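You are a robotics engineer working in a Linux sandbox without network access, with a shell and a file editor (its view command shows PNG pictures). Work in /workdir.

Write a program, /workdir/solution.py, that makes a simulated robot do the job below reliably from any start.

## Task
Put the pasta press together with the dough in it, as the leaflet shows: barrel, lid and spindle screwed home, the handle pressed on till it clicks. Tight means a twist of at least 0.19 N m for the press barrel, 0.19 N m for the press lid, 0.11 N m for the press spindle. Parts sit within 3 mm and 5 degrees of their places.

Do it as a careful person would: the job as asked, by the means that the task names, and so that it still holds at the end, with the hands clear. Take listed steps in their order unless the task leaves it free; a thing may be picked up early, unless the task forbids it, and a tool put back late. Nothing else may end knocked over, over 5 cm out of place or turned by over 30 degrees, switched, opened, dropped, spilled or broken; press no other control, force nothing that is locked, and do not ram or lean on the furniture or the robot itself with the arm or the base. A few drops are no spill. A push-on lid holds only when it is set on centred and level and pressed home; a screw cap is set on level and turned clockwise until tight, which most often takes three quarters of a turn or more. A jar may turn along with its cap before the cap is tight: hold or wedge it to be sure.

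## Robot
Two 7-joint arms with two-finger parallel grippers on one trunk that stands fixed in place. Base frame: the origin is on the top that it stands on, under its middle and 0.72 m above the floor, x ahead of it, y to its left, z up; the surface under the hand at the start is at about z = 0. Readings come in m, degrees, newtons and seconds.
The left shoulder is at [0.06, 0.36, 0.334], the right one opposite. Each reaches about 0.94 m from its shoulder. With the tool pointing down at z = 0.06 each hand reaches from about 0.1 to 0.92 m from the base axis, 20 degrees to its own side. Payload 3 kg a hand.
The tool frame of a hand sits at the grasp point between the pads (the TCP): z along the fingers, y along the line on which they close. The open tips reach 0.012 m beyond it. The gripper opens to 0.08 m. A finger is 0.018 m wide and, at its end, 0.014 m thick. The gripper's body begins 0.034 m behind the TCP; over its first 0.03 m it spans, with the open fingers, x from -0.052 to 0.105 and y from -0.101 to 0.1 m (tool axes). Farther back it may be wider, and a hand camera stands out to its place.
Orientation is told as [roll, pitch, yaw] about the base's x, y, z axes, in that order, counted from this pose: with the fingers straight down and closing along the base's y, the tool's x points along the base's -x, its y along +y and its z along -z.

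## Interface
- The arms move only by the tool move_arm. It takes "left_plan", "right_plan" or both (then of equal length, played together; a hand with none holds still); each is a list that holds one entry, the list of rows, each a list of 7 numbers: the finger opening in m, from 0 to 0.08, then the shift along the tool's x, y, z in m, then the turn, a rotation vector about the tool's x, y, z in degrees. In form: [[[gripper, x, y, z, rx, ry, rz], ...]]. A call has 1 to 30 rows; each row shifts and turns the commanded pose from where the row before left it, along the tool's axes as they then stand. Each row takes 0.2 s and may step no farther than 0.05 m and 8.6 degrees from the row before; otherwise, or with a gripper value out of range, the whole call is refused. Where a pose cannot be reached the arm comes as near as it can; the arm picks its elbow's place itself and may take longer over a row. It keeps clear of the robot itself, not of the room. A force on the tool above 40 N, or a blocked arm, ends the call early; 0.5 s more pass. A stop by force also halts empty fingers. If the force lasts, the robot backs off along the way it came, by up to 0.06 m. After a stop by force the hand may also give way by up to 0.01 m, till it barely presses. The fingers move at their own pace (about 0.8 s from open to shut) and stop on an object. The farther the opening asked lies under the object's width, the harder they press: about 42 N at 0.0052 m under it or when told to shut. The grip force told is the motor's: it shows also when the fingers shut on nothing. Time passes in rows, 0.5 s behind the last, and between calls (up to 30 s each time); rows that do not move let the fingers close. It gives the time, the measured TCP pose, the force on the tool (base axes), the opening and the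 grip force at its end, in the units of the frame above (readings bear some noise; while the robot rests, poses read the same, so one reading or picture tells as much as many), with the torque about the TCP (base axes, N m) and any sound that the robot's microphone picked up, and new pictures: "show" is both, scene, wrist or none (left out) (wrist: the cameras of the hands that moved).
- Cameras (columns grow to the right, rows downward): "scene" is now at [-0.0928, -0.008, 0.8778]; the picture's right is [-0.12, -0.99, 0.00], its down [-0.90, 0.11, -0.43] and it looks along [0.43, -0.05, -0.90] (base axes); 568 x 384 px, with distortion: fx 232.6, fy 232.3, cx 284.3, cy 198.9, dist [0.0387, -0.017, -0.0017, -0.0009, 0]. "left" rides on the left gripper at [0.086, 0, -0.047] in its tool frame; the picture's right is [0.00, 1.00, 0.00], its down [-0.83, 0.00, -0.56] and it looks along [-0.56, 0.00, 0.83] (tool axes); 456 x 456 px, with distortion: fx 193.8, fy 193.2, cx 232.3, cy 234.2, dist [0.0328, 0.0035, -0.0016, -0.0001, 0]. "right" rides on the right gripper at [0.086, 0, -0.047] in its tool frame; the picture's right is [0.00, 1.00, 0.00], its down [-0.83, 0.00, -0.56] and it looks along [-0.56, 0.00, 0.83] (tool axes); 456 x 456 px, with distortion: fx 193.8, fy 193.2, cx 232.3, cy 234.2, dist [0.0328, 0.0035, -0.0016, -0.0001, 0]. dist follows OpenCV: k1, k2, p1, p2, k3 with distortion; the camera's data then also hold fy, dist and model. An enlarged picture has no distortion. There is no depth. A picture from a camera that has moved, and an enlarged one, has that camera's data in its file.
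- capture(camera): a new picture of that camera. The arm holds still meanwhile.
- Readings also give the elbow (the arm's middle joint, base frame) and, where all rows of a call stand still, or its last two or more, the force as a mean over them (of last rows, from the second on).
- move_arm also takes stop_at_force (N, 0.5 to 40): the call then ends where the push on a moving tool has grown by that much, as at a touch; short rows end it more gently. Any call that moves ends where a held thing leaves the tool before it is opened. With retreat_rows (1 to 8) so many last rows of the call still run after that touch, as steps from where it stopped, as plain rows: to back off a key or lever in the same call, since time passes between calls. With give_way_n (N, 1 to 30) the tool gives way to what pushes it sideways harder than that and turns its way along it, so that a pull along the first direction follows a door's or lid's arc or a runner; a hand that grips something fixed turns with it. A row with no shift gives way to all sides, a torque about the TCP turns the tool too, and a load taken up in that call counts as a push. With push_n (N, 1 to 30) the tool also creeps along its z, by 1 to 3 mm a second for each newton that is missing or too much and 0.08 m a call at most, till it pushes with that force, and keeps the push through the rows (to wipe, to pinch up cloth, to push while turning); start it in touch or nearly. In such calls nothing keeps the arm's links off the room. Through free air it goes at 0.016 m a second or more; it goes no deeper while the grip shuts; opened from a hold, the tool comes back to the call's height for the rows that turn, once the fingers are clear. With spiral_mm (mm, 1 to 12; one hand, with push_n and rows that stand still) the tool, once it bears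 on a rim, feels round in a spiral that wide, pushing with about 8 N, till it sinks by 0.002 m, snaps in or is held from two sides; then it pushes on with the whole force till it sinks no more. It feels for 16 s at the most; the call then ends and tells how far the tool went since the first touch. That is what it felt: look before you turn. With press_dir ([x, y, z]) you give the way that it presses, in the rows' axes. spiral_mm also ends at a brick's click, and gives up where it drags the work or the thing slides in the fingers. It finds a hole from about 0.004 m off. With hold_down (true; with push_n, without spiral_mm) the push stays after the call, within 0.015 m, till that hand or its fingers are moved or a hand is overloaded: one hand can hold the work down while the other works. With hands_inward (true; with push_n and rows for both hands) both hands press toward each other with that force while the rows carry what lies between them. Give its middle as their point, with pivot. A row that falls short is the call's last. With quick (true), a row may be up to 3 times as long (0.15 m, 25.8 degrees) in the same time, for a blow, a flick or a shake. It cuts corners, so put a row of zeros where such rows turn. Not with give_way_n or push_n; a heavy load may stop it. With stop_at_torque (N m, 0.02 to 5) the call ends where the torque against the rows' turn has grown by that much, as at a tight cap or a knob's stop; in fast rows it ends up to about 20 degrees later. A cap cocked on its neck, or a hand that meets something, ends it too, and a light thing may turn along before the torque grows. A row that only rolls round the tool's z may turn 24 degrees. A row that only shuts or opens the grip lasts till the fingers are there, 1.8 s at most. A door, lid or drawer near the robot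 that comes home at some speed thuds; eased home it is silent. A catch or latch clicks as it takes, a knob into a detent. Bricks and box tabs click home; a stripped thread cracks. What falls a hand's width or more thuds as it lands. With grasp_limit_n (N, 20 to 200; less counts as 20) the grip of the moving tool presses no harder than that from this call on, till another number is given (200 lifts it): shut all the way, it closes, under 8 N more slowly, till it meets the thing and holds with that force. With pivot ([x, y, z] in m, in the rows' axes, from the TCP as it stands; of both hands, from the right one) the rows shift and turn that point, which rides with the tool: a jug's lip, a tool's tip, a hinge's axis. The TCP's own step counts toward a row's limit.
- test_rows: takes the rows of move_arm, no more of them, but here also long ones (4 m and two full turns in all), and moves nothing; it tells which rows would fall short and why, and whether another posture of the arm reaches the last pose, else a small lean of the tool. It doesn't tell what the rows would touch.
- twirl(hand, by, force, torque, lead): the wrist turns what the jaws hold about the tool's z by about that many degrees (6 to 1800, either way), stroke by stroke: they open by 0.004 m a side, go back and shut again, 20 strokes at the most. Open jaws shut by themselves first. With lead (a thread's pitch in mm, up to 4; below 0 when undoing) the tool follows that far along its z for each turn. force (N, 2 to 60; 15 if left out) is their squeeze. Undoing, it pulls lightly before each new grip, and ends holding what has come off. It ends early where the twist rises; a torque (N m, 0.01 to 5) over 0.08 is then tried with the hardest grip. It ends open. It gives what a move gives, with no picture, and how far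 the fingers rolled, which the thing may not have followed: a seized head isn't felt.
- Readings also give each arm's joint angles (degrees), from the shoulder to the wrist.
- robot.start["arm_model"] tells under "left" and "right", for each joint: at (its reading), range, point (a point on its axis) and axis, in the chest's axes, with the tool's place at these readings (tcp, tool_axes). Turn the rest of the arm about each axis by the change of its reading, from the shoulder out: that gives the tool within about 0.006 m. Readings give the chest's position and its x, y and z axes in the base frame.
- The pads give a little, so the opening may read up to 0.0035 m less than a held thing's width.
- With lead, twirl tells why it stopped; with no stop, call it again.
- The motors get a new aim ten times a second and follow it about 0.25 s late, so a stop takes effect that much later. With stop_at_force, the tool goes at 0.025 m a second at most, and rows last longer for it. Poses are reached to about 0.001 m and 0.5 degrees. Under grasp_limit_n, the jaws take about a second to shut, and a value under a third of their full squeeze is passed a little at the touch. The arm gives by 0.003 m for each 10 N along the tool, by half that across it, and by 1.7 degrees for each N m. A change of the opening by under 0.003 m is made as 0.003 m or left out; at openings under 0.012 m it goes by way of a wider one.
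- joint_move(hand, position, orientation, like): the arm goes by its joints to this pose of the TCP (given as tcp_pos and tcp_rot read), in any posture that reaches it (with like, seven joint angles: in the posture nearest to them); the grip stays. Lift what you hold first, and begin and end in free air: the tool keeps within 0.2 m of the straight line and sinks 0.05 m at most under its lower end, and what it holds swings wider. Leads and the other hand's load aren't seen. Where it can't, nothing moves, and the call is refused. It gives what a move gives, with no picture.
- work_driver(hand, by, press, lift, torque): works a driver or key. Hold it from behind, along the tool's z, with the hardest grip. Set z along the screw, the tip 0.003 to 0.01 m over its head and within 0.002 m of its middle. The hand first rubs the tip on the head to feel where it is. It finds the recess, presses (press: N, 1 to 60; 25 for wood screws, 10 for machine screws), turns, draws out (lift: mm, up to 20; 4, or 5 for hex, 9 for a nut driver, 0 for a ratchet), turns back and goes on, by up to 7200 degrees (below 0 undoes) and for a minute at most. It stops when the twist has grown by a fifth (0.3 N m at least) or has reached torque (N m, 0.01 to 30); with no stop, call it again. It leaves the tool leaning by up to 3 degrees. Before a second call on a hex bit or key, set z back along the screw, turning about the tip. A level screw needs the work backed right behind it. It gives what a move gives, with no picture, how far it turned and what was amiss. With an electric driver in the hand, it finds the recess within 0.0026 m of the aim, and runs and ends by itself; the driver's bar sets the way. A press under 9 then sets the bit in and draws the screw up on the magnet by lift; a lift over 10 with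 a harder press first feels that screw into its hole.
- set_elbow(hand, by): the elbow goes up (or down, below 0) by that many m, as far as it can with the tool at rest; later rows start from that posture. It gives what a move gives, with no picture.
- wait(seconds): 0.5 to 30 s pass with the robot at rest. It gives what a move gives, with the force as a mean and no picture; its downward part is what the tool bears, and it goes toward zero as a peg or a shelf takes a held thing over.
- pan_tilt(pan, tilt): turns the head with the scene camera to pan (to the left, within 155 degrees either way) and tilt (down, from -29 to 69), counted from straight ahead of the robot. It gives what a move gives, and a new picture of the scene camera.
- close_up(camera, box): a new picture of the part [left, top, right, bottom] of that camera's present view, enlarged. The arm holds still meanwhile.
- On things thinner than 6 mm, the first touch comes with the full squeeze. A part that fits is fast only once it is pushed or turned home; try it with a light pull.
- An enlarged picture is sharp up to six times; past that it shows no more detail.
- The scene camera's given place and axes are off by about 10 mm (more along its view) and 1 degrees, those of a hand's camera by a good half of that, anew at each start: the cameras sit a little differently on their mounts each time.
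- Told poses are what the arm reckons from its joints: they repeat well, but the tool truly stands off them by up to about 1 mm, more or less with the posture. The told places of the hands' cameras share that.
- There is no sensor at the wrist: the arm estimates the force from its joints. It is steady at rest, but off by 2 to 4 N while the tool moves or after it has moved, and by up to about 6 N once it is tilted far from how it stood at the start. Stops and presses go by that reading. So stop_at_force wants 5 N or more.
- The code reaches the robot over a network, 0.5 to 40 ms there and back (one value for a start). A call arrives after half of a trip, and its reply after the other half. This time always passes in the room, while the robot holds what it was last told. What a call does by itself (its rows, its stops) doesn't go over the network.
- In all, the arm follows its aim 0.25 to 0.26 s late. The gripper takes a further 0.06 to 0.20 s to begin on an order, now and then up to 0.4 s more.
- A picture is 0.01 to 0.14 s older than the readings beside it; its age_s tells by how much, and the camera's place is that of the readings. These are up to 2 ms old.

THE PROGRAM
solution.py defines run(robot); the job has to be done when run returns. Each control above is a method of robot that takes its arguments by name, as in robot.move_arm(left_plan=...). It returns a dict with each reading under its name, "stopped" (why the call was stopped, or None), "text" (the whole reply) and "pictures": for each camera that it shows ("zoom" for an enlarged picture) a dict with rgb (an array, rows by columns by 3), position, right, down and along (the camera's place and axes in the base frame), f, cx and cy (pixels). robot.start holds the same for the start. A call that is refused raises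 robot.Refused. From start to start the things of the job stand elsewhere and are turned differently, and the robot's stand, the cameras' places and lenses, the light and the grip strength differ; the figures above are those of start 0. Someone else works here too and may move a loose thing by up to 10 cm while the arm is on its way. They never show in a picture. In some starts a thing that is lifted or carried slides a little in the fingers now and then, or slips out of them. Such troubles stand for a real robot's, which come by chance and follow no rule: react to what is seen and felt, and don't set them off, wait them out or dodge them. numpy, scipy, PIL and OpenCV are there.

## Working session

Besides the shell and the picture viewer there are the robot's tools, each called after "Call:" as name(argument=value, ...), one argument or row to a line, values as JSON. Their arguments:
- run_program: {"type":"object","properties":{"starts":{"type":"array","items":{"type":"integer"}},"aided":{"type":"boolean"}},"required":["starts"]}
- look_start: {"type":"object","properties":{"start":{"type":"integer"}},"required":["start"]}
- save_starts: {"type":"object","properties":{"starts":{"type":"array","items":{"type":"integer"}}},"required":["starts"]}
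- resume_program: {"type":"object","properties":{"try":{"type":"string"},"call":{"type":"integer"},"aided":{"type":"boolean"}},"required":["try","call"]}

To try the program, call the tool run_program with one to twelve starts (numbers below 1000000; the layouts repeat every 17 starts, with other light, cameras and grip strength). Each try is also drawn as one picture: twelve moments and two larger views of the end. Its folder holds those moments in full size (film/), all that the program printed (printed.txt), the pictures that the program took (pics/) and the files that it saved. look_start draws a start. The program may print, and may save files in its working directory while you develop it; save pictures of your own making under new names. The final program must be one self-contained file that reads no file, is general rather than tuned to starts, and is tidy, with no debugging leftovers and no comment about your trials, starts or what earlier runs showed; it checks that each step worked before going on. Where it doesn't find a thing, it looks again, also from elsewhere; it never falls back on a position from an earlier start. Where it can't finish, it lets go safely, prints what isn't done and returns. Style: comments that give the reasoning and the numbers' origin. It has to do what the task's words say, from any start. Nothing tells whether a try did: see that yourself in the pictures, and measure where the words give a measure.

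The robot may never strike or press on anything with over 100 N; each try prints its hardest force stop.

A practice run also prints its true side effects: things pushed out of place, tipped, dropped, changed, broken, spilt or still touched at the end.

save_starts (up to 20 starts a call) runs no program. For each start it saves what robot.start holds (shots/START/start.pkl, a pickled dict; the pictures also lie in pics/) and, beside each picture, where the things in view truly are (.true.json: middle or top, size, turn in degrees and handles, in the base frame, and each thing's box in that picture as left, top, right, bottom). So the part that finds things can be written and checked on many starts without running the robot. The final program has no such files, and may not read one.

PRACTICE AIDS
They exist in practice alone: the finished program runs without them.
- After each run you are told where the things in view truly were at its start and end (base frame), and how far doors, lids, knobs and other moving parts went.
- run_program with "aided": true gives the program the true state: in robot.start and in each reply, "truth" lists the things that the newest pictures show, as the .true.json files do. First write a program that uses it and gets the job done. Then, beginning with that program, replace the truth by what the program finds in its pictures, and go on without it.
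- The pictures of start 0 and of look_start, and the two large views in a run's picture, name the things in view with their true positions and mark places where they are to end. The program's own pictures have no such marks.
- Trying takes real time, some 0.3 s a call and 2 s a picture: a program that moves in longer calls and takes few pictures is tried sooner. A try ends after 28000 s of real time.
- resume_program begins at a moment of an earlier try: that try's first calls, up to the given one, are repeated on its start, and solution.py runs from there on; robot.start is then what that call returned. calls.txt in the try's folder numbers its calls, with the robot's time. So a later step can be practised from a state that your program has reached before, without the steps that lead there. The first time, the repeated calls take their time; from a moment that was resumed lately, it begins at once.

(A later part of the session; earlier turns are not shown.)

```bash
cd /workdir/dev; wc -l src/*; cat src/84_looking.py
```

```text
    96 src/10_geometry.py
    72 src/20_kinematics.py
   210 src/30_planner.py
   125 src/40_camera.py
   138 src/50_shapes.py
   113 src/55_fitting.py
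   143 src/60_arm.py
    78 src/65_eye.py
    52 src/70_relief.py
    69 src/72_parts.py
   177 src/74_finding.py
   181 src/76_holds.py
    84 src/80_scene.py
    92 src/82_moving.py
   229 src/84_looking.py
   247 src/86_routes.py
   258 src/88_handling.py
   164 src/90_job.py
  2528 total
# -------------------------------------------------------------------- looking

# From 0.48 m up a hand camera sees 0.65 m of the table's depth past its fingers. The first four
# vantages cover what the arms reach; the others see behind things and farther out.
VANTAGE_HEIGHT = 0.48
VANTAGES = [(0.32, 0.2), (0.32, -0.2), (0.32, 0.6), (0.32, -0.6)]
MORE_VANTAGES = [(0.5, 0.0), (0.2, 0.0), (0.5, 0.4), (0.5, -0.4), (0.2, 0.75), (0.2, -0.75)]
STEREO = 0.055 * np.array([X, Y, -X, -Y, 0 * X])
# Worths: a thing in plain view has 0.55 to 0.8, a chance likeness under 0.45, mostly far under.
SURE, LIKELY, FAINT = 0.55, 0.36, 0.25
HOLE_SHOWS = 0.48  # the handle's hole has about 0.7, a plain face up to 0.3
ON_AXIS = freedom_of([(X, 3 * MM), (Y, 3 * MM), (Z, 0.7 * MM)], [(Z, 8)])


def corners(part, at):
    return apply(at, part.cloud[::5])


class Looker:
    def __init__(self, mover):
        self.mover, self.scene = mover, mover.scene
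        self.eyes = {arm: Eye(arm) for arm in mover.arms}
        self.misled = []  # (part, spot) where a close look did not find what was expected

    def calibrate(self, arm):
        """With the hand above all that may be on the table; where the fingers do not stand out
        against what lies below them, again from a little aside."""
        start = shifted(arm.tool, max(CEILING + 0.07 - arm.tool[2, 3], 0) * Z)
        for aside in 0.06 * np.array([0 * X, -X, X, Y, -Y]):
            arm.settle(shifted(start, aside), 5 * MM)
            if self.eyes[arm].calibrate():
                return
        raise Trouble(f"the {arm.side} camera cannot make out its fingers")

    def survey(self, wanted, near=None):
        """Look down on the table until the wanted things are found: from all usual vantages, or,
        given a spot, from the nearest first. After troubles, the vantages are varied."""
        vantages = VANTAGES + MORE_VANTAGES
        if near is not None:
            vantages.sort(key=lambda v: np.hypot(*(v - near[:2])) + 0.25 * (v in MORE_VANTAGES))
        worths, vary = {}, min(self.mover.restless / 8, 0.07)
        for part in wanted:
            self.scene.loose.pop(part, None)
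        for count, vantage in enumerate(vantages, 1):
            self.look_down(vantage, self.mover.chance.uniform(-vary, vary, 2), wanted, worths)
            enough = SURE if count < len(VANTAGES) else LIKELY + 0.05
            if (near is not None or count >= len(VANTAGES)) and all(
                    worths.get(p, 0) > enough for p in wanted if p is not BOARD):
                break

    def look_down(self, vantage, aside, wanted, worths):
        mover, scene = self.mover, self.scene
        arm = mover.arms[vantage[1] < 0]
        eye = self.eyes[arm]
        yaws = np.array([0, 20, -20, 180, 45, -45, 90, -90])
        # Leaning the hand back by 20 degrees puts the clear part of the picture straight down.
        leaning = turn(Z, yaws) @ TOOL_DOWN @ turn(Y, 20)
        tools = pose([*(vantage + aside), VANTAGE_HEIGHT], leaning) @ pose(-eye.mount[:3, 3])
        moves = mover.moves(mover.space(arm), [pose(STEREO) @ tool for tool in tools], WIDE,
                            0.5 * np.abs(np.sin(np.radians(yaws))))
        if not moves:
            return
        stroke, views = mover.begin(arm, moves).stroke, []
        if arm.asked < WIDE and not arm.held:
            arm.jaws(WIDE)
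        for tool in stroke:
            arm.settle(tool, 5 * MM, 0.025)
            views.append(eye.snap())
        if eye.cast is None:
            eye.cast = colour_cast(views[-1])
            for view in views:
                view.cast = eye.cast
        for part in wanted:
            self.pick_out(eye, views, part, vantage, worths)
        robot = np.vstack([robot_balls(a.side, a.joints) for a in mover.arms] + [FIXED_BALLS])
        scene.add_relief(vantage, views, robot)

    def pick_out(self, eye, views, part, vantage, worths):
        """Try a part's likely places in enlarged pictures, and note the best."""
        scene = self.scene
        if worths.get(part, 0) > 0.68:
            return
        others = scene.shapes(part)
        fits = search(views, part, vantage, 0.36, others)
        if STAND in scene.loose and part in SEATS and np.hypot(*(scene.loose[STAND][:2, 3] - vantage)) < 0.4:
            for floor in {0.1, *(h + p.shape.bounds[1, 2] for p, h in scene.fitted.items() if p in (BARREL, LID))}:
                fits += search(views, part, scene.loose[STAND][:2, 3], 0.07 if floor == 0.1 else 0.02, others, floor)
        tried = []
        for value, at in sorted(fits, key=lambda f: -f[0]):
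            spot = apply(at, part.shape.middle)
            if value < FAINT or len(tried) == 6 or worths.get(part, 0) > value + 0.25:
                break
            if any(np.linalg.norm(spot - s) < 0.025 for s in tried) or scene.crowded(part, at, scene.things(part)):
                continue
            tried.append(spot)
            value, at = self.study(eye, part, at, views)
            value -= 0.12 * sum(p is part and np.linalg.norm(spot - s) < 0.015 for p, s in self.misled)
            if value > worths.get(part, LIKELY):
                worths[part], scene.loose[part] = value, at

    def study(self, eye, part, at, wide=()):
        """A close-up of a loose thing that is known roughly; every way of resting is tried anew."""
        view, others = eye.close_up(corners(part, at), 0.02), self.scene.shapes(part)
        floor = max(apply(at, part.cloud)[:, 2].min() - 0.005, 0)
        value, at = matched([view], part, [at], 0.012, others)
        fit = max([(value + 0.01, at)] + search([view], part, apply(at, part.shape.middle), 0.015, others, floor),
                  key=lambda f: f[0])
        value, at = grounded([*wide, view], part, fit, others)
        if part in (STAND, HOLDER, BOARD):  # these stand level, and it is the place of their tops that counts
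            at = pose(apply(at, part.shape.bounds[1] * Z) * [1, 1, 0], aligning(at[:3, 2], Z) @ at[:3, :3])
        return value, at

    def locate(self, arm, part, again=False):
        """Where a loose thing is, seen from near by."""
        eye, at, others = self.eyes[arm], self.scene.loose[part], self.scene.shapes(part)
        if again:
            view = eye.close_up(corners(part, at), 0.008)
            value, at = grounded([view], part, matched([view], part, [at], 0.004, others), others)
        else:
            value, at = self.study(eye, part, at)
        if value < FAINT:
            spot = apply(self.scene.loose[part], part.shape.middle)
            self.misled.append((part, spot))
            raise Lost(part, spot, f"the {part.name} is not where it was")
        if part is HANDLE:
            at = facing(at, self.scene.hole)
        self.scene.loose[part] = at
        return at

    def in_hand(self, arm):
        """Measure how the part sits in the fingers. Between the pads it can only slide and swivel."""
        part, hold = arm.held
        tool = arm.tool
        at, (x, y, z) = tool @ inverse(hold.grasp), tool[:3, :3].T
        view = self.eyes[arm].close_up(corners(part, at), 0.012)
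        view.own = view.own[:1]
        freedom = freedom_of([(x, 2 * MM), (z, 2 * MM), (y, 0.3 * MM)], [(y, 3), (x, 0.7), (z, 0.7)])
        model = squeezed(round(arm.opening, 4)) if part is DOUGH else part
        fits = [matched([view], model, [at], 0.003, self.scene.shapes(), freedom)]
        if part is SPINDLE and angle_between(view.eye - apply(at, 0.082 * Z), at[:3, 2]) < 32:
            fits.append(by_square(view, at, y, freedom))
        if max(value for value, _ in fits) < SURE:
            swivels = [tool @ pose(rotation=turn(Y, a)) @ inverse(hold.grasp) for a in range(-60, 61, 6)]
            value, found = matched([view], model, swivels, 0.012, self.scene.shapes(), freedom, 4)
            fits.append((value - 0.05, found))
        # The grip tells that it is there, so a faint fit will do; without even that, the hold counts as unchanged.
        found = max([*fits, (FAINT / 2, at)], key=lambda fit: fit[0])[1]
        arm.held = Held(part, hold._replace(grasp=inverse(found) @ tool))

    def aim(self, arm, seat, base, again):
        """The base's pose as this arm's camera sees it; that takes out the arm's own error, too.
        Looking again from nearer, the guide may be hidden or edge-on; then it stays as it is."""
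        scene, guide, eye = self.scene, seat.guide, self.eyes[arm]
        owner = OWNER.get(guide, guide)
        lift = pose(scene.fitted.get(owner, 0) * Z)
        at, others = pose(base[:3, 3] * [1, 1, 0], base[:3, :3]) @ lift, scene.shapes(owner, DIE)
        whole = eye.view(eye.lens)
        edges = apply(at, guide.shape.edges(apply(inverse(at), whole.eye), 2 * MM)[0])
        if again and (in_sight(whole, edges, others).mean() < 0.45
                      or not steep(whole.eye - base[:3, 3] - seat.mouth * Z)):
            return base
        view = eye.close_up(edges, 0.01 if again else 0.016)
        starts = [at @ pose(rotation=turn(Z, a)) for a in (range(0, 90, 6) if guide is SQUARE else [0])]
        fit = matched([view], guide, starts, 0.005, others, ON_AXIS, 4)
        if fit[0] < SURE and not again:  # screwing can walk the stand by a centimetre
            aside = pose(0.009 * turn(Z, np.arange(0, 360, 60)) @ X)
            fits = [matched([view], guide, a @ starts, 0.006, others, ON_AXIS) for a in aside]
            fit = max([fit, *fits], key=lambda f: f[0])
        if fit[0] > (LIKELY if again else FAINT):
            return fit[1] @ inverse(lift)
        if again:
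            return base
        raise Lost(HOLDER if guide is HOLDER else STAND, base[:3, 3], f"the {guide.name} is not where it was")

    def overlook(self, tools):
        """Bring a hand to the best of the poses, by preference the one that is out already."""
        mover = self.mover
        arm, moves = mover.either(lambda arm: mover.moves(mover.space(arm), np.array(tools)[:, None], WIDE))
        mover.begin(arm, moves)
        arm.jaws(WIDE)  # the camera looks between the fingers
        return arm

    def seated(self, part, seat, arm=None):
        """Look at the part in its seat in the press or the holder, from where the arm is if one is named.
        Gives the part's pose, or None unless it sits there straight."""
        scene, base = self.scene, self.scene.bearer(seat)
        if not arm:
            top = shifted(base, max(seat.rest + part.shape.bounds[1, 2], seat.mouth) * Z)
            # The dough lies deep in the barrel, so the camera has to be nearly over it.
            lean = TOOL_DOWN @ turn(Y, 22 * (part is DOUGH))
            tools = backed(top @ pose(rotation=turn(Z, np.arange(0, 360, 30)) @ lean), 0.07)
            arm = self.mover.active
            if not any(distance < 0.04 and angle < 18 for distance, angle in (gap(t, arm.tool) for t in tools)):
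                arm = self.overlook(tools)
        starts = [shifted(base, height * Z) for height in {seat.rest, seat.home}]
        view = self.eyes[arm].close_up(corners(part, starts[0]), 0.012)
        if part is HANDLE:
            starts = [starts[0] @ pose(rotation=turn(Z, a)) for a in range(0, 180, 5)]
        freedom = freedom_of([(X, 2 * MM), (Y, 2 * MM), (Z, 3 * MM)], [(X, 2), (Y, 2), (Z, 5)])
        value, at = matched([view], part, starts, 0.004, scene.shapes(part), freedom)
        sits = (value > FAINT and np.hypot(*(at - base)[:2, 3]) < seat.doubt + MM and angle_between(at[:3, 2], Z) < 5
                and seat.home - seat.doubt < at[2, 3] < seat.rest + seat.doubt)
        return at if sits else None

    def find_hole(self):
        """The handle's outline hardly tells on which of its four faces it lies, so it is looked at
        from both sides. A face that shows the hole settles it, and a plain one is ruled out. Among
        those out of sight the outline decides, with a slight leaning to the one underneath."""
        scene = self.scene
        at = scene.loose[HANDLE]
        ways = -rolls(at)[:, :3, 2]
        signs, outlines = np.full(4, np.nan), -0.02 * ways[:, 2]
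        for side in (1, -1):
            spot, toward = apply(at, HANDLE.shape.middle), side * unit(np.cross(Z, at[:3, 0]))
            headings = np.degrees(np.arctan2(toward[1], toward[0])) + np.array([0, 20, -20])
            # Between the open fingers, the camera sees a thing 0.12 m ahead and as far below.
            tools = [pose(spot, turn(Z, heading)) @ pose((-0.12, 0, 0.12) * np.array(far), TOOL_DOWN @ turn(Y, lean))
                     @ pose(-self.eyes[self.mover.active].mount[:3, 3])
                     for heading in headings for far in (1, 1.6) for lean in (0, -20)]
            with contextlib.suppress(Trouble):
                eye = self.eyes[self.overlook(tools)]
                at = max([(LIKELY, at), self.study(eye, HANDLE, at)], key=lambda fit: fit[0])[1]
                view = eye.close_up(corners(HANDLE, at), 0.01)
                fits = [matched([view], HANDLE, [facing(at, way)], 0.006, scene.shapes(HANDLE)) for way in ways]
                at = max(fits, key=lambda fit: fit[0])[1]
                outlines += [value / 2 for value, _ in fits]
                signs = np.fmax(signs, [hole_sign(view, facing(at, way)) for way in ways])
        scene.hole = ways[np.argmax(np.nan_to_num(signs - HOLE_SHOWS) + outlines)]
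        scene.loose[HANDLE] = facing(scene.loose[HANDLE], scene.hole)
```

```bash
cd /workdir/dev; cat src/90_job.py
```

```text
# -------------------------------------------------------------------- the job

class Job:
    ROUNDS = 40  # moves and mishaps that one part may take
    SEARCHES = 3  # of the whole table for one thing, in vain

    def __init__(self, robot):
        self.scene = Scene()
        self.mover = Mover(Link(robot), self.scene)
        self.looker = Looker(self.mover)
        self.handler = Handler(self.looker)
        self.to_do = list(SEATS)
        self.last_seen = {}  # of things that were lost: the spot near which to look first
        self.slipped_round = set()  # parts that have been screwed down without a stop
        self.tries = 0  # to put the part down out of its present hold

    def work(self):
        for arm in self.mover.arms:
            self.looker.calibrate(arm)
        while self.to_do:
            self.mover.restless = 0.0
            if not self.persist(self.advance, self.to_do[0], self.ROUNDS):
                return
            self.to_do.pop(0)

    def persist(self, step, part, rounds):
        """Repeat a step until it says that it is through, with a fresh start after each trouble."""
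        trouble = None
        for _ in range(rounds):
            try:
                if trouble:
                    trouble = None
                    self.withdraw()
                if step(part):
                    return True
            except (Trouble, ValueError) as new:  # the latter where a fit or a plan has nothing to choose from
                print(f"{part.name}: {new}")
                trouble = new
                self.mover.restless += 0.15
                if isinstance(trouble, Hindered):
                    self.mover.shun()
                if isinstance(trouble, Lost):
                    self.last_seen[trouble.part] = trouble.spot
                    self.scene.loose.pop(trouble.part, None)
                    self.scene.fitted.pop(trouble.part, None)
                    self.scene.hole = None
        return False

    def withdraw(self):
        """Lift the hand out of whatever it was at."""
        arm = self.mover.carrier or self.mover.active
        if arm and arm.tool[2, 3] < 0.34:
            arm.slide(shifted(arm.tool, LIFT * Z), 5 * MM, stop_at_force=12)

    def advance(self, part):
        """Do the next thing that the part needs, as things now stand. True once it is home."""
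        scene, handler, arm = self.scene, self.handler, self.mover.carrier
        if self.mover.floor:
            self.looker.survey([STAND, HOLDER, *SEATS, BOARD])
            self.mover.floor = 0.0
        elif STAND not in scene.loose:
            self.find(STAND)
        elif HOLDER in self.last_seen:  # it can be done without, so one search has to do
            self.looker.survey([HOLDER], self.last_seen.pop(HOLDER))
        elif part in scene.fitted:
            return self.finish(part)
        elif arm:
            route = Router(self.mover, part).next(arm, self.tries < 3)
            if not route.moves:
                raise Trouble("there is no place to put it")
            self.tries = 0 if route.taker else self.tries + 1
            (handler.hand_over if route.taker else handler.put)(route)
        elif part not in scene.loose:
            self.find(part)
        elif part is HANDLE and scene.hole is None:
            self.looker.find_hole()
        else:
            route = Router(self.mover, part).first()
            if not route.moves:
                raise Lost(part, scene.loose[part][:3, 3], "no hand can take it")
            self.tries = 0
            (handler.take if route.hold else handler.drag)(part, route)
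        return False

    def find(self, thing):
        """Look for a lost thing: a part first in the seats that it may have fallen into, then on the table."""
        spot = self.last_seen.get(thing)
        for _ in range(self.SEARCHES):
            if thing in SEATS and self.find_seated(thing, spot):
                return
            self.looker.survey([thing], spot)
            if thing in self.scene.loose:
                return
            self.mover.restless += 0.3
        raise Hopeless(f"the {thing.name} is nowhere to be seen")

    def find_seated(self, part, spot):
        """Is the part in its place in the press, or back in the holder? That is worth a look if it was lost
        near by, or after several troubles; by then the holder may have been moved, too."""
        scene, troubled = self.scene, self.mover.restless > 0.4
        if troubled and part is SPINDLE and HOLDER in scene.loose:
            self.looker.survey([HOLDER], scene.loose[HOLDER][:3, 3])
        for seat in [SEATS[part]] + [IN_HOLDER] * (part is SPINDLE and HOLDER in scene.loose):
            near = spot is not None and np.hypot(*(spot - scene.bearer(seat)[:3, 3])[:2]) < 0.05
            at = self.looker.seated(part, seat) if near or troubled else None
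            if at is None:
                continue
            if seat is IN_HOLDER or part is HANDLE:  # the handle cannot be pressed home from an unknown hold
                scene.loose[part] = at
            else:
                scene.fitted[part] = at[2, 3]
            return True
        return False

    def finish(self, part):
        """Screw or press a part that rests in its place, and see that it is home."""
        seat, handler = SEATS[part], self.handler
        turns = handler.screw(part) if seat.lead else None
        # The click, and getting tight after just the thread's length, are the surest signs; else the camera tells.
        if part is HANDLE and self.mover.carrier:
            handler.press(self.mover.carrier)
        elif turns is None or abs(turns - seat.turns) > 0.7:
            at = self.looker.seated(part, seat)
            if at is None:
                raise Lost(part, self.scene.on_axis(0)[:3, 3], "it does not sit in its place")
            if seat.lead and at[2, 3] > seat.home + seat.doubt:
                handler.unscrew(part)
                raise Trouble("it has not run down its thread")
            # The fingers may have slipped round it. If they do so from a fresh hold, too, it is tight: slipping
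            # under the hardest grip takes more than the twist that is needed.
            if seat.lead and turns is None and part not in self.slipped_round:
                self.slipped_round.add(part)
                raise Trouble("it is down, but the twist has not risen")
        self.scene.fitted[part] = seat.home
        return True

    def set_down(self, part):
        arm = self.mover.carrier
        route = Router(self.mover, part).lay_down(arm, arm.held.hold) if arm else Route()
        if route.moves:
            self.handler.put(route)
        return not self.mover.carrier

    def leave(self):
        """Empty hands, clear of the table."""
        if self.mover.carrier:
            self.persist(self.set_down, self.mover.carrier.held.part, 4)
        for arm in self.mover.arms:
            with contextlib.suppress(Trouble):
                if arm.held:  # no bare place was within reach: it goes onto what lies below
                    self.handler.feel(arm, shifted(arm.tool, -arm.tool[2, 3] * Z), 4 * MM)
                    self.handler.let_go(arm)
                self.mover.park(arm)


def run(robot):
    job = Job(robot)
    try:
        job.work()
    except (Trouble, Hopeless) as why:
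        print(f"Stopped: {why}.")
    finally:
        job.leave()
        print("Not done: " + ", ".join(part.name for part in job.to_do) if job.to_do else "The press is together.")
```

```bash
cd /workdir/dev; cat src/72_parts.py; cat src/88_handling.py
```

```text
# ------------------------------------------------------- the press's parts
# Sizes in mm, measured in close-ups. Each part's z is its axis as it goes into the press,
# counted from its foot.

class Part:
    """A rigid thing: its solids by colour, and the ways in which it can rest on a level top,
    as (tilt about its y, roll about its x, the turn after which it looks the same again)."""

    def __init__(self, name, rests, **coats):
        self.name = name
        self.coats = {colour: Shape(*solids) for colour, solids in coats.items()}
        self.shape = Shape(*itertools.chain(*coats.values()))
        self.cloud = self.shape.cloud()
        self.rests = []
        for tilt, roll, period in rests:
            rest = pose(rotation=turn(Y, tilt) @ turn(X, roll)) @ pose(-self.shape.middle)
            self.rests.append((shifted(rest, -apply(rest, self.cloud)[:, 2].min() * Z), np.arange(0, period or 1, 10)))


def standing_at(x, profile):
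    return Lathe(profile, pose(x * MM * X))


UPRIGHT, UPSIDE_DOWN, LYING = (0, 0, 0), (180, 0, 0), (90, 0, 360)
RING = Lathe([(15.85, 100), (22.56, 100), (22.56, 110), (20.4, 110), (19.33, 108.9), (19.33, 102.1), (15.85, 102.1)])
STAND = Part("stand", [(0, 0, 180)], brass=[RING],
             green=[Block((-85, -70, 0), (85, 70, 12), 1.2), Block((-70, -33, 90), (70, 33, 100), 1)],
             steel=[standing_at(x, profile) for x in (-56, 56) for profile in (
                 [(0, 12), (6, 12), (6, 90), (0, 90)], [(0, 100), (7.5, 100), (7.5, 105), (4, 109), (0, 109)])])
SOCKET = Part("brass ring", [UPRIGHT], brass=[RING])
HOLDER = Part("holder", [(0, 0, 90)], wood=[Block((-29.6, -29.6, 0), (29.6, 29.6, 36), 0.4),
                                            Lathe([(6.5, 35.9), (6.6, 35.9), (6.6, 36), (6.5, 36)])])
BOARD = Part("board", [(0, 0, 90)], wood=[Block((-37.5, -37.5, 0), (37.5, 37.5, 10), 0.4)])  # too low for the relief
DISC = [(0, 0), (17.85, 0), (18.95, 1.1), (18.95, 14.9), (17.85, 16), (0, 16)]
DIE = Part("die", [UPRIGHT, (90, 0, 180)], bronze=[Lathe(DISC)])
LAID_DIE = Part("die in its ring", [UPRIGHT], bronze=[Lathe(DISC, pose(0.1021 * Z))], brass=[RING])
BARREL = Part("barrel", [(92.6, 0, 360), UPRIGHT, UPSIDE_DOWN],
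              brass=[Lathe([(23.3, 0), (26.2, 0), (27, 0.8), (27, 13.5), (23.4, 16.2), (23.4, 83), (22.8, 95),
                            (20.5, 95), (20.5, 11), (23.3, 11)])])
ROLL = [(0, 0), (16, 0), (17.4, 1.4), (17.4, 48.6), (16, 50), (0, 50)]
DOUGH = Part("dough", [UPRIGHT, (90, 0, 180)], dough=[Lathe(ROLL)])
PISTON = Part("piston", [UPRIGHT, LYING, UPSIDE_DOWN, (128, 0, 360)],
              blue=[Lathe([(0, 0), (18.1, 0), (19.1, 1), (19.1, 11.1), (18.1, 12.1), (7.9, 12.1), (7.9, 25.1),
                           (7, 26), (0, 26)])])
LID = Part("lid", [UPRIGHT, UPSIDE_DOWN, LYING, (132, 0, 360)],
           brass=[Lathe([(23.5, 0), (26.7, 0), (27.7, 1), (27.7, 17.1), (26.7, 18.1), (13, 18.1), (13, 33.2),
                         (12, 34.2), (7.8, 34.2), (6.5, 32.9), (6.5, 12), (23.5, 12)])])
# The square on the spindle's head may stand at any angle, so for finding it, it is taken as round.
# From afar the shank is a plain rod; from near by it shows ridges 4 mm apart.
SHANK, COLLAR = [(0, 0), (4.5, 0), (5.5, 1), (5.5, 70)], [(12.75, 70), (12.75, 81.9)]
HEAD = [*COLLAR, (5, 81.9), (5, 93.7), (0, 93.7)]
PEG = Block((-4.5, -4.5, 81), (4.5, 4.5, 93.8), 0.15)
SPINDLE = Part("spindle", [(84, 0, 360)], thread=[Lathe([*SHANK, *HEAD])])
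RIDGED = Shape(Lathe([(0, 0), *((6 if z % 4 else 4.75, z) for z in range(0, 71, 2)), *HEAD]))
SQUARED = Shape(Lathe([*SHANK, *COLLAR, (0, 81.9)]), PEG)
SQUARE = Part("square", [(0, 0, 90)], steel=[Lathe([(0, 70), *COLLAR, (0, 81.9)]), PEG])
HANDLE = Part("handle", [(0, roll, 180) for roll in (0, 90, 180, 270)],
              steel=[Block((-12.9, -10.9, 0), (12.9, 10.9, 18.8), 0.3)],
              wood=[Lathe([(0, 12.9), (5.9, 12.9), (8.7, 30), (8.7, 67), (6.9, 68.8), (0, 68.8)],
                          pose(0.0095 * Z, turn(Y, end))) for end in (-90, 90)])
HOLE = Shape(Wire([[turn(Z, a) @ (4.8, y, 0) for y in (-4, 4)] for a in range(0, 360, 90)]))


@functools.cache
def squeezed(opening):
    """In the jaws the dough flattens along its whole length, to 0.6 mm more than they read."""
    return Part("dough", [UPRIGHT], dough=[Lathe(ROLL, np.diag([1, min((opening + 0.6 * MM) / 0.0348, 1), 1, 1]))])


# ------------------------------------------------------------- handling a part

TOUCH = 6  # N; the force reading is off by up to 4 N in motion
WIDTH_GIVE = 3.5 * MM  # the pads give, so the opening reads up to this much under the width
# The dough gives about 1 mm for each newton, less where the pads lie aslant on it, and keeps a dent
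# from about 7 N on; 1.3 N hold its 60 g, and 4 N mean that the jaws have run past their aim.
DOUGH_SQUEEZE, DOUGH_SQUEEZE_ASLANT, DOUGH_HELD, DOUGH_OVERRUN = 3 * MM, 2.4 * MM, 1.3, 4.0


def astray(tool, planned):
    """Is a pose too far from the planned one to count on the room that was found there?"""
    distance, angle = gap(tool, planned)
    return distance > 0.008 or angle > 8


class Handler:
    def __init__(self, looker):
        self.looker, self.mover, self.scene = looker, looker.mover, looker.scene

    def feel(self, arm, goal, pace=2 * MM, force=TOUCH):
        """A slow straight move that ends at a touch. Noise can end it, too: only a stop that
        comes again at the same place is a touch. True if the goal was reached."""
        for _ in range(8):
            before = arm.tool
            stopped = arm.slide(goal, pace, stop_at_force=force)
            if stopped and "blocked" in stopped:
                raise Hindered(f"the {arm.side} arm was stopped: {stopped}")
            if not arm.cut_short:
                return True
            if gap(before, arm.tool)[0] < MM:
                break
        return False

    def take(self, part, route):
        """Go to the part, look again from near by and from nearer, grip it and lift it."""
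        arm, hold, scene = route.arm, route.hold, self.scene
        arm.jaws(jaw_room(hold))
        start, _, planned, _ = self.mover.begin(arm, route.moves).stroke
        back = unit((start - planned)[:3, 3])

        def grasp_at(at):
            frame = min(alike(part, at, 7.5), key=lambda frame: gap(frame @ hold.grasp, planned)[1])
            return frame, off_table(frame @ hold.grasp, arm.asked)

        def come_to(goal):
            if not self.feel(arm, goal, 4 * MM, 10):
                self.mover.mishaps.append(planned)
                arm.slide(start)
                raise Trouble(f"the fingers met something on the way to the {part.name}")
            arm.settle(goal)

        frame, tool = grasp_at(self.looker.locate(arm, part))
        if astray(tool, planned):
            return  # to be planned anew for this place
        come_to(shifted(tool, 0.03 * back))
        frame, tool = grasp_at(self.looker.locate(arm, part, again=True))
        come_to(tool)
        if not self.grip(arm, part, hold._replace(grasp=inverse(frame) @ arm.tool)):
            self.mover.mishaps.append(planned)
            arm.slide(start)
            raise Trouble(f"the fingers missed the {part.name}")
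        # Out of the holder, the spindle has to rise by the depth of the hole first.
        upright = scene.loose.pop(part)[2, 2] > 0.9
        rise = LIFT + IN_HOLDER.mouth * (part is SPINDLE and upright)
        for _ in range(4):  # a part that swivels in the fingers keeps one end on the table
            arm.settle(shifted(arm.tool, rise * Z), 3 * MM)
            self.looker.in_hand(arm)
            if apply(arm.tool @ inverse(arm.held.hold.grasp), part.cloud)[:, 2].min() > LIFT / 2:
                break
            rise = 0.03

    def drag(self, part, route):
        """Draw the part over the table. After the touch, the hand goes 1.5 mm deeper, which the arm's
        give turns into about 5 N; the soft dough is only pressed by the same depth as in a grip."""
        arm, before = route.arm, self.scene.loose[part]
        arm.jaws(0.04)
        _, *way, _ = self.mover.begin(arm, route.moves).stroke
        at = self.looker.locate(arm, part)
        aside = apply(at, part.shape.middle) - apply(before, part.shape.middle)
        if np.linalg.norm(aside) > 0.008:
            return
        self.mover.mishaps.append(way[0])  # should the part not follow, another way is tried
        arm.jaws(0)
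        touched = not self.feel(arm, shifted(way[0], aside - (DOUGH_SQUEEZE if part is DOUGH else 0.012) * Z))
        start = shifted(arm.tool, -1.5 * MM * (part is not DOUGH) * Z)
        if (touched or part is DOUGH) and gap(start, way[0])[0] < 0.02:
            all(self.feel(arm, shifted(start, (tool - way[0])[:3, 3]), 3 * MM, 12) for tool in way)
            self.scene.loose[part] = shifted(at, (arm.tool - start)[:3, 3] * [1, 1, 0])
            self.scene.hole = None  # the handle may have rolled over
        arm.slide(shifted(arm.tool, LIFT * Z))

    def grip(self, arm, part, hold):
        """Rigid parts get the full grip. False, with the jaws open again, where they have not met
        the part as they should."""
        if part is DOUGH:
            self.pinch(arm, hold)
        else:
            arm.jaws(0)
            arm.play(np.zeros((3, 6)))
        least = arm.asked - 3 * MM if part is DOUGH else hold.width - WIDTH_GIVE - MM
        if arm.gripping and least < arm.opening < hold.width + 2 * MM:
            arm.held = Held(part, hold)
        else:
            arm.jaws(jaw_room(hold))
        return arm.held is not None

    def pinch(self, arm, hold):
        """The jaws stop up to 1 mm off the opening asked, so on the dough they begin on the safe side,
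        and are shut anew where that holds too lightly. Where they have run past their aim, they are
        opened at once: left there, they would hunt for it in steps of 3 mm."""
        aslant = 0.2 < abs(hold.grasp[2, 2]) < 0.98
        opening = hold.width - (DOUGH_SQUEEZE_ASLANT if aslant else DOUGH_SQUEEZE)
        for _ in range(6):
            arm.jaws(hold.width + 4 * MM)  # from near by they meet it slowly
            arm.jaws(opening)
            if arm.squeeze < DOUGH_OVERRUN:
                arm.play(np.zeros((3, 6)))
                if DOUGH_HELD < arm.squeeze < DOUGH_OVERRUN:
                    return
                opening -= 0.4 * MM * (arm.squeeze <= DOUGH_HELD)

    def hand_over(self, route):
        giver, taker, part = route.arm, route.taker.arm, route.arm.held.part
        self.mover.begin(giver, route.moves)
        self.looker.in_hand(giver)
        taker.jaws(jaw_room(route.taker.hold))
        planned = self.mover.begin(taker, route.taker.moves, alone=False).stroke[1]
        # The part may have slid on the way; the grasp goes with it.
        expected = route.moves[0].stroke[0] @ inverse(route.hold.grasp)
        tool = giver.tool @ inverse(giver.held.hold.grasp) @ inverse(expected) @ planned
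        if astray(tool, planned):
            raise Trouble(f"the {part.name} has slid in the fingers")
        taker.settle(backed(tool, 0.04), MM)
        if not (self.feel(taker, tool, 3 * MM, 8) and self.grip(taker, part, route.taker.hold)):
            taker.slide(backed(tool, STAND_OFF))
            raise Trouble(f"the other hand does not get hold of the {part.name}")
        self.let_go(giver)
        self.looker.in_hand(taker)

    def put(self, route):
        """Carry the part over its seat, line it up by sight and lower it by touch."""
        arm, seat, looker = route.arm, route.seat, self.looker
        part, base = arm.held.part, route.base
        stroke = self.mover.begin(arm, route.moves).stroke
        # The part's pose on the base, at height 0.
        frame = shifted(stroke[1] @ inverse(route.hold.grasp), -(seat.mouth + HOVER) * Z - base[:3, 3])

        def tool_at(height):
            return shifted(frame, base[:3, 3] + height * Z) @ arm.held.hold.grasp

        for step, clear in enumerate([HOVER] + [5 * MM] * (4 if seat.guide else 0)):
            looker.in_hand(arm)
            hold = arm.held.hold
            if (astray(hold.grasp, route.hold.grasp) or release_height(seat, hold) is None
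                    or seat is SEATS[part] and not serves(part, hold)):
                raise Trouble(f"the {part.name} has slid in the fingers")
            if seat.guide:
                base = looker.aim(arm, seat, base, again=step > 0)
            if seat.guide is SQUARE:
                quarters = pose(rotation=base[:3, :3] @ turn(Z, np.arange(0, 360, 90)))
                frame = min(quarters, key=lambda quarter: gap(quarter, frame)[1])
            goal = tool_at(seat.mouth + clear)
            if gap(goal, arm.tool)[0] < 0.8 * MM and gap(goal, arm.tool)[1] < 1:
                break
            arm.settle(goal, 0.3 * MM)
        arm.link.clicks = 0
        height = release_height(seat, arm.held.hold)
        slack = max(2.2 * MM, (seat.mouth - height) / 4) if seat.guide else HOVER / 2
        self.lower(arm, tool_at(height), slack, feels_end=not seat.inside)
        if seat is SEATS[part]:
            self.scene.loose[STAND] = pose(base[:3, 3] * [1, 1, 0], route.base[:3, :3])
            self.scene.fitted[part] = seat.rest
        else:
            self.scene.loose[part] = shifted(frame, base[:3, 3] * [1, 1, 0] + seat.rest * Z)
            self.scene.hole = None
        if not (seat is SEATS[part] and part in (SPINDLE, HANDLE)):
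            self.let_go(arm)

    def lower(self, arm, goal, slack, feels_end):
        """Down to within slack of the goal. A part that lands on a rim instead is helped to find the opening."""
        def short():
            return arm.tool[2, 3] - goal[2, 3] > slack

        self.feel(arm, shifted(goal, -3 * MM * feels_end * Z))
        if short() and arm.held.part is not DOUGH:
            arm.play(np.zeros((3, 6)), push_n=8, spiral_mm=3, press_dir=(-arm.tool[2, :3]).tolist())
            self.feel(arm, shifted(arm.tool, (goal[2, 3] - arm.tool[2, 3]) * Z))
        if short():
            raise Trouble(f"the {arm.held.part.name} does not go in")

    def let_go(self, arm, hold=None):
        hold, arm.held = hold or arm.held.hold, None
        arm.jaws(jaw_room(hold))
        arm.settle(backed(arm.tool, LIFT), 3 * MM)

    def screw(self, part):
        """Turn a part that rests on its thread clockwise, until the twist that is asked for stops
        the wrist. That is well over what counts as tight, as the wrist's reading is off by about
        0.1 N m. A stop short of the thread's length has to come twice running. Gives the turns
        made, or None where no stop came."""
        seat, hold = SEATS[part], HOLDS[part][0]
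        arm = self.mover.carrier or self.straddle(part, hold)
        arm.held, stops, turns = None, 0, 0.0  # it is the thread that holds it from now on
        top, bottom = arm.tool[2, 3], seat.home + hold.grasp[2, 3]
        for _ in range(8):
            stopped = arm.call("twirl", hand=arm.side, by=1800, force=25, lead=seat.lead, torque=seat.twist + 0.18)
            turns += abs(arm.link.reading["fingers rolled"]) / 360
            stops = stops + 1 if stopped and "torque asked" in stopped else 0
            if stops == 2 or turns > seat.turns + (-0.2 if stops else 2):
                break
            # The hand can creep upward from stroke to stroke, until only its tips are left on the part.
            crept = arm.tool[2, 3] - max(top - turns * seat.lead * MM, bottom)
            if crept > 2 * MM:
                self.feel(arm, shifted(arm.tool, -crept * Z))
        self.let_go(arm, hold)
        return turns if stops else None

    def unscrew(self, part):
        """Take off a part that has not run down its thread."""
        seat, hold = SEATS[part], HOLDS[part][0]
        arm = self.straddle(part, hold)
        for _ in range(4):
            arm.call("twirl", hand=arm.side, by=-1800, force=25, lead=-seat.lead, torque=1.0)
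            if arm.gripping and self.grip(arm, part, hold):
                del self.scene.fitted[part]
                return
        self.let_go(arm, hold)

    def straddle(self, part, hold):
        """Bring an open hand round the part in the press, on its axis."""
        mover, scene = self.mover, self.scene
        tools = [frame @ hold.grasp for frame in alike(part, scene.on_axis(scene.fitted[part]), 30)]
        strokes = [[backed(tool, 0.05), tool] for tool in tools]
        arm, moves = mover.either(lambda arm: mover.moves(mover.space(arm, (part,)), strokes, WIDE, spin=(-70, 70)))
        arm.jaws(jaw_room(hold))
        tool = mover.begin(arm, moves).stroke[1]
        at = self.looker.seated(part, SEATS[part], arm)
        if at is None:
            raise Lost(part, tool[:3, 3], f"the {part.name} does not sit straight")
        scene.fitted[part] = at[2, 3]
        tool = pose(at[:3, 3] + hold.grasp[:3, 3], tool[:3, :3])
        if not self.feel(arm, tool, 5 * MM, 10):
            raise Trouble(f"the fingers met something on the way to the {part.name}")
        arm.settle(tool)
        return arm

    def press(self, arm):
        """Press the handle on, harder each time, until it clicks. Arm and pads give 0.45 mm for each
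        newton, and the robot allows 40 N."""
        for force in (10, 16, 22, 28, 34, 40):
            if not arm.link.clicks:
                arm.slide(shifted(arm.tool, -0.024 * Z), MM, stop_at_force=force)
        if not arm.link.clicks:
            del self.scene.fitted[HANDLE]
            raise Trouble("it does not click")
        self.let_go(arm)
```

```bash
cd /workdir/dev; cat src/76_holds.py; cat src/10_geometry.py | head -40
```

```text
# ------------------------------------------------- ways to hold each part

class Hold(NamedTuple):
    grasp: np.ndarray  # the tool's pose in the part's frame
    width: float
    cost: float = 0.0  # set against the merit of the postures that it allows


class Held(NamedTuple):
    part: Part
    hold: Hold


def lowest_finger(tool, opening):
    """The height of the fingers' lowest point; the tips' corners stand out of their balls."""
    tips = grid((-0.009, 0.009), np.array([-1, 1]) * (opening / 2 + 0.014), [TIP])
    balls = np.vstack([hand_balls(opening)[len(PALM_BALLS):], np.c_[tips, np.zeros(4)]])
    return (apply(tool, balls[:, :3])[..., 2] - balls[:, 3]).min(-1)


def off_table(tools, opening):
    """Raised until the tips clear the table by more than the 1 mm that a tool may stand off its told place."""
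    return shifted(tools, np.maximum(1.5 * MM - lowest_finger(tools, opening), 0)[..., None] * Z)


def backed(tool, by):
    return tool @ pose(-by * Z)


def across(width, *rows):
    """Holds across a round part, from rows of (height on its axis, tilt from its top, how far the
    TCP stays short of the axis, cost), in mm and degrees. A tilted hold comes in two: with the
    camera toward the part's foot, where it sees best what that meets, and away from it."""
    return [Hold(pose(height * MM * Z, turn(Y, sign * tilt) @ TOOL_DOWN) @ pose(-short * MM * Z), width * MM,
                 cost + 0.4 * (sign > 0))
            for height, tilt, short, cost in rows for sign in ((-1, 1) if tilt % 180 else (-1,))]


def along_handle(width, x, tilts, cost):
    """Holds across the handle at x mm from its middle, from all four sides, with the tips short of the far one."""
    axis = pose(0.0095 * Z)
    grasps = [off_table(backed(axis @ pose(x * MM * X, turn(Y, tilt) @ TOOL_DOWN), 4.5 * MM), WIDE) for tilt in tilts]
    return [Hold(axis @ pose(rotation=turn(X, roll)) @ inverse(axis) @ grasp, width[roll % 180 // 90] * MM,
                 cost + abs(tilt) / 100) for roll in (0, 90, 180, 270) for tilt, grasp in zip(tilts, grasps)]


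# The pads span -5 to 12 mm along the tool and the palm begins at -34: the heights keep the tips
# off the table and the part off the palm.
HOLDS = {
    DIE: across(37.9, (17.5, 0, 0, 0), (12, 25, 4, 0.2), (11, 45, 6, 0.4), (11, 65, 5, 0.5), (8, 90, 3, 0.5)),
    BARREL: across(46.8, (82, 0, 0, 0), (79, 35, 2, 0.1), (78, 45, 2, 0.05), (75, 55, 3, 0), (71, 65, 4, 0.1),
                   (62, 78, 4, 0.3), (45, 90, 3, 0.6)) + across(54, (10, 180, 0, 0.3), (7, 135, 3, 0.5)),
    DOUGH: across(34.8, (46, 0, 0, 0), (42, 25, 3, 0.1), (38, 45, 3, 0.1), (37, 60, 3, 0.3), (34, 75, 3, 0.4),
                  (25, 90, 3, 0.4)),
    PISTON: across(15.8, (26, 0, 0, 0), (24, 25, 4.5, 0.3), (23.5, 45, 7, 0.5), (21, 90, 0, 0.5))
    + across(38.2, (14.5, 0, 0, 0.3), (10, 25, 6, 0.4), (9, 45, 8, 0.4), (6, 90, 4, 0.5), (3, 135, 6, 0.5),
             (0, 180, 0, 0.3)),
    LID: across(55.4, (16, 0, 0, 0), (12, 25, 4, 0.3), (11, 45, 6, 0.5), (9, 90, 3, 0.5), (7, 135, 6, 0.5),
                (5, 180, 0, 0.3)) + across(26, (32, 0, 0, 0.4)),
    SPINDLE: across(25.7, (78, 0, 0, 0), (75.5, 40, 5, 0.1), (75.5, 52, 4.5, 0), (75.5, 65, 4, 0.05),
                    (75.5, 78, 4, 0.1)) + across(12, (35, 90, 5.5, 0.5), (25, 125, 8, 0.6)),
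    HANDLE: along_handle((21.8, 18.8), 0, (0, -20, 20), 0) + along_handle((17.4, 17.4), 55, (0, 35), 0.5)
    + along_handle((17.4, 17.4), -55, (0, -35), 0.5),
}
# For tight places. The last of the spindle's pinches the faces of its collar, with the tips 1.2 mm over the shank.
SPARE_HOLDS = {
    BARREL: across(46.8, (82, 20, 1, 0.4), (84, 62, 4, 0.4), (84, 80, 4, 0.5), (50, 80, 2, 0.5), (30, 80, 2, 0.6),
                   (30, 105, 3, 0.8)) + across(54, (7, 80, 4, 0.7), (7, 110, 4, 0.8), (8, 158, 2, 0.6)),
    DOUGH: across(34.8, (40, 60, 3, 0.3), (38, 82, 3, 0.4), (28, 82, 3, 0.4)),
    SPINDLE: across(25.7, (76, 90, 4, 0.2), (76, 110, 4, 0.5))
    + across(12, (55, 65, 6.5, 0.5), (55, 90, 5.5, 0.4), (35, 70, 6.5, 0.6), (12, 90, 5.5, 0.8), (12, 120, 7.5, 0.8))
    + [Hold(backed(pose(0.076 * Z, turn(Y, 90) @ turn(Z, half) @ TOOL_DOWN), 0.0192), 0.0119, 1.0)
       for half in (90, 270)],
    HANDLE: along_handle((17.4, 17.4), 38, (0, 20), 0.5) + along_handle((17.4, 17.4), -38, (0, -20), 0.5),
}
STAND_OFF, HOVER, LIFT = 0.07, 0.025, 0.04  # before a grasp, over a seat, after a grasp or letting go
CLEARANCE = 0.016  # the jaws open this much wider than what they take or let go


def ends(part, at):
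    """The die and the dough are the same either way up."""
    return [at, at @ pose(2 * part.shape.middle, turn(X, 180))][:1 + (part in (DIE, DOUGH))]


def alike(part, at, step=15):
    """The poses that are the same as this one, as far as holding the part goes. For a round
    part that lies, these have y level or nearly so: the jaws close along it."""
    if part is HANDLE:
        return [at, at @ pose(rotation=turn(Z, 180))]
    found = []
    for end in ends(part, at):
        axis = end[:3, 2]
        if abs(axis[2]) > 0.9:
            sides = turn(Z, np.arange(0, 360, step)) @ Y
        else:
            sides = turn(axis, np.add.outer((0, 180), 0.8 * np.arange(-45, 46, step)).ravel()) @ np.cross(Z, axis)
        for x in unit(np.cross(sides, axis)):
            found.append(pose(end[:3, 3], np.array([x, np.cross(axis, x), axis]).T))
    return found


class Seat(NamedTuple):
    """Where a part is put, upright, on the axis of its base (the stand, the holder or a spot
    on the table). Heights are those of the part's foot."""
    mouth: float  # where it begins to enter
    rest: float  # where it rests when let go
    home: float  # where it ends, screwed or pressed
    guide: Optional[Part] = None  # what it is aimed by
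    inside: float = 0.0  # how deep it has to be in a bore that the fingers cannot enter
    lead: float = 0.0  # mm a turn
    twist: float = 0.0  # N m that count as tight
    doubt: float = 0.003  # how far off a picture may tell its height there

    @property
    def turns(self):
        return (self.rest - self.home) / (self.lead * MM)


# In the leaflet's order.
SEATS = {
    DIE: Seat(0.110, 0.1021, 0.1021, SOCKET, inside=0.002),
    BARREL: Seat(0.118, 0.106, 0.100, LAID_DIE, lead=2, twist=0.19),
    DOUGH: Seat(0.195, 0.118, 0.118, BARREL, inside=0.015, doubt=0.006),
    PISTON: Seat(0.195, 0.168, 0.168, BARREL, inside=0.008),
    LID: Seat(0.195, 0.189, 0.183, BARREL, lead=2, twist=0.19),
    SPINDLE: Seat(0.217, 0.210, 0.194, LID, lead=4, twist=0.11, doubt=0.007),
    HANDLE: Seat(0.2878, 0.277, 0.276, SQUARE),
}
OWNER = {SOCKET: STAND, LAID_DIE: STAND, SQUARE: SPINDLE}  # guides that are only a piece of a thing
IN_HOLDER = Seat(0.036, 0.005, 0.005, HOLDER, inside=0.02, doubt=0.007)
ON_SPOT = Seat(0.0, 0.0, 0.0)


def release_height(seat, hold):
    """How low the part's foot is brought before it is let go, or None where the hold does not allow it."""
    if not seat.inside:
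        return seat.rest
    depth = min(lowest_finger(hold.grasp, hold.width) - 1.5 * MM, seat.mouth - seat.rest, 0.032)
    return seat.mouth - depth if depth >= seat.inside else None


def steep(sight):
    """Does a camera look down on a rim enough (20 degrees) to tell its distance?"""
    return unit(sight)[2] > 0.34


def lookout(part, hold, seat):
    """The nearest pose, from that over the seat, at which the hand's camera sees the seat's guide
    past the fingers and the part. A hand that lies low has to nod for that."""
    over = shifted(hold.grasp, (seat.mouth + HOVER) * Z)
    top = seat.guide.shape.bounds[1, 2]
    rim = seat.guide.cloud[seat.guide.cloud[:, 2] > top - 0.013] + (seat.mouth - top) * Z
    rim = np.vstack([rim, rim * [1.4, 1.4, 1]])  # an outline shows only against what is round it
    hand, nod, tried = hand_shape(hold.width), np.sign(-over[2, 0]), []
    tries = grid((0, 20, 40), (0, 0.035, 0.06), (0.03, 0.06, 0, -0.03), (0, 0.03, 0.06))
    effort = tries[:, 0] / 500 + np.linalg.norm(tries[:, 1:] - [0, 0.03, 0], axis=1)
    for pitch, aside, back, up in tries[np.argsort(effort)]:
        tool = shifted(over @ pose((0, aside, -back), turn(Y, nod * pitch)), up * Z)
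        if apply(tool @ inverse(hold.grasp), part.cloud)[:, 2].min() < seat.mouth + HOVER - 2 * MM:
            continue
        points = apply(inverse(tool), rim)
        seen = ((unit(points - CAMERA) @ CAMERA_AXIS > 0.68) & ~hand.hides(points, CAMERA)
                & ~part.shape.hides(apply(hold.grasp, points), apply(hold.grasp, CAMERA)))
        tried.append((seen.mean() * (1 if steep(apply(tool, CAMERA) - seat.mouth * Z) else 0.3), tool))
        if tried[-1][0] > 0.85:
            break
    return inverse(over) @ max(tried, key=lambda t: t[0])[1]


def serves(part, hold):
    """Can the part go into the press in this hold? The spindle has to be turned and the handle
    pressed without letting go, so these are held from straight above."""
    tilt, aside = angle_between(hold.grasp[:3, 2], -Z), np.hypot(*hold.grasp[:2, 3])
    if part is SPINDLE:
        return tilt < 3 and aside < 2 * MM
    if part is HANDLE:  # tips that stand out under it would bear on the spindle's collar and take the push
        return tilt < 25 and aside < 8 * MM and lowest_finger(hold.grasp, hold.width) > 0.2 * MM
    # A part that has slid until its axis is at the edge of the pads rocks there, and cannot be lined up.
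    pads = apply(hold.grasp, grid((-0.009, 0.009), [0], (-0.005, TIP))) @ unit(np.cross(hold.grasp[:3, 1], Z))
    firm = min(pads.max(), -pads.min()) > 4 * MM
    return firm and tilt < 85 and release_height(SEATS[part], hold) is not None
"""Put the pasta press together as its leaflet shows: die, barrel, dough, piston, lid, spindle, handle.

The hand cameras survey the table. The parts are found by their colours and placed exactly by fitting
their edges; all else is mapped as a relief to keep clear of. Each part is looked at again before it is
gripped, measured in the fingers, lined up with its seat by sight and lowered by touch. Screwed parts are
turned until the twist stops the wrist, and the handle is pressed until it clicks. A step that goes wrong
raises Trouble, and the job goes on from a fresh look at how things then stand.
"""

import contextlib
import functools
import itertools
import re
from typing import NamedTuple, Optional

import cv2
import numpy as np
from scipy import ndimage
from scipy.spatial import cKDTree
from scipy.spatial.transform import Rotation

# ---------------------------------------------------------------- geometry
# Lengths are in m, angles in degrees; a pose is a 4 x 4 matrix.

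MM = 0.001
X, Y, Z = np.eye(3)
TOOL_DOWN = np.diag([-1.0, 1.0, -1.0])  # the tool's axes at roll, pitch, yaw = 0


def unit(v):
    return v / np.maximum(np.linalg.norm(v, axis=-1, keepdims=True), 1e-12)


def turn(axis, degrees):
    """Rotation matrix about an axis; an array of angles gives an array of matrices."""
    angle = np.radians(np.asarray(degrees, float))[..., None, None]
    k = np.cross(np.eye(3), axis)
    return np.eye(3) + np.sin(angle) * k + (1 - np.cos(angle)) * (k @ k)
```

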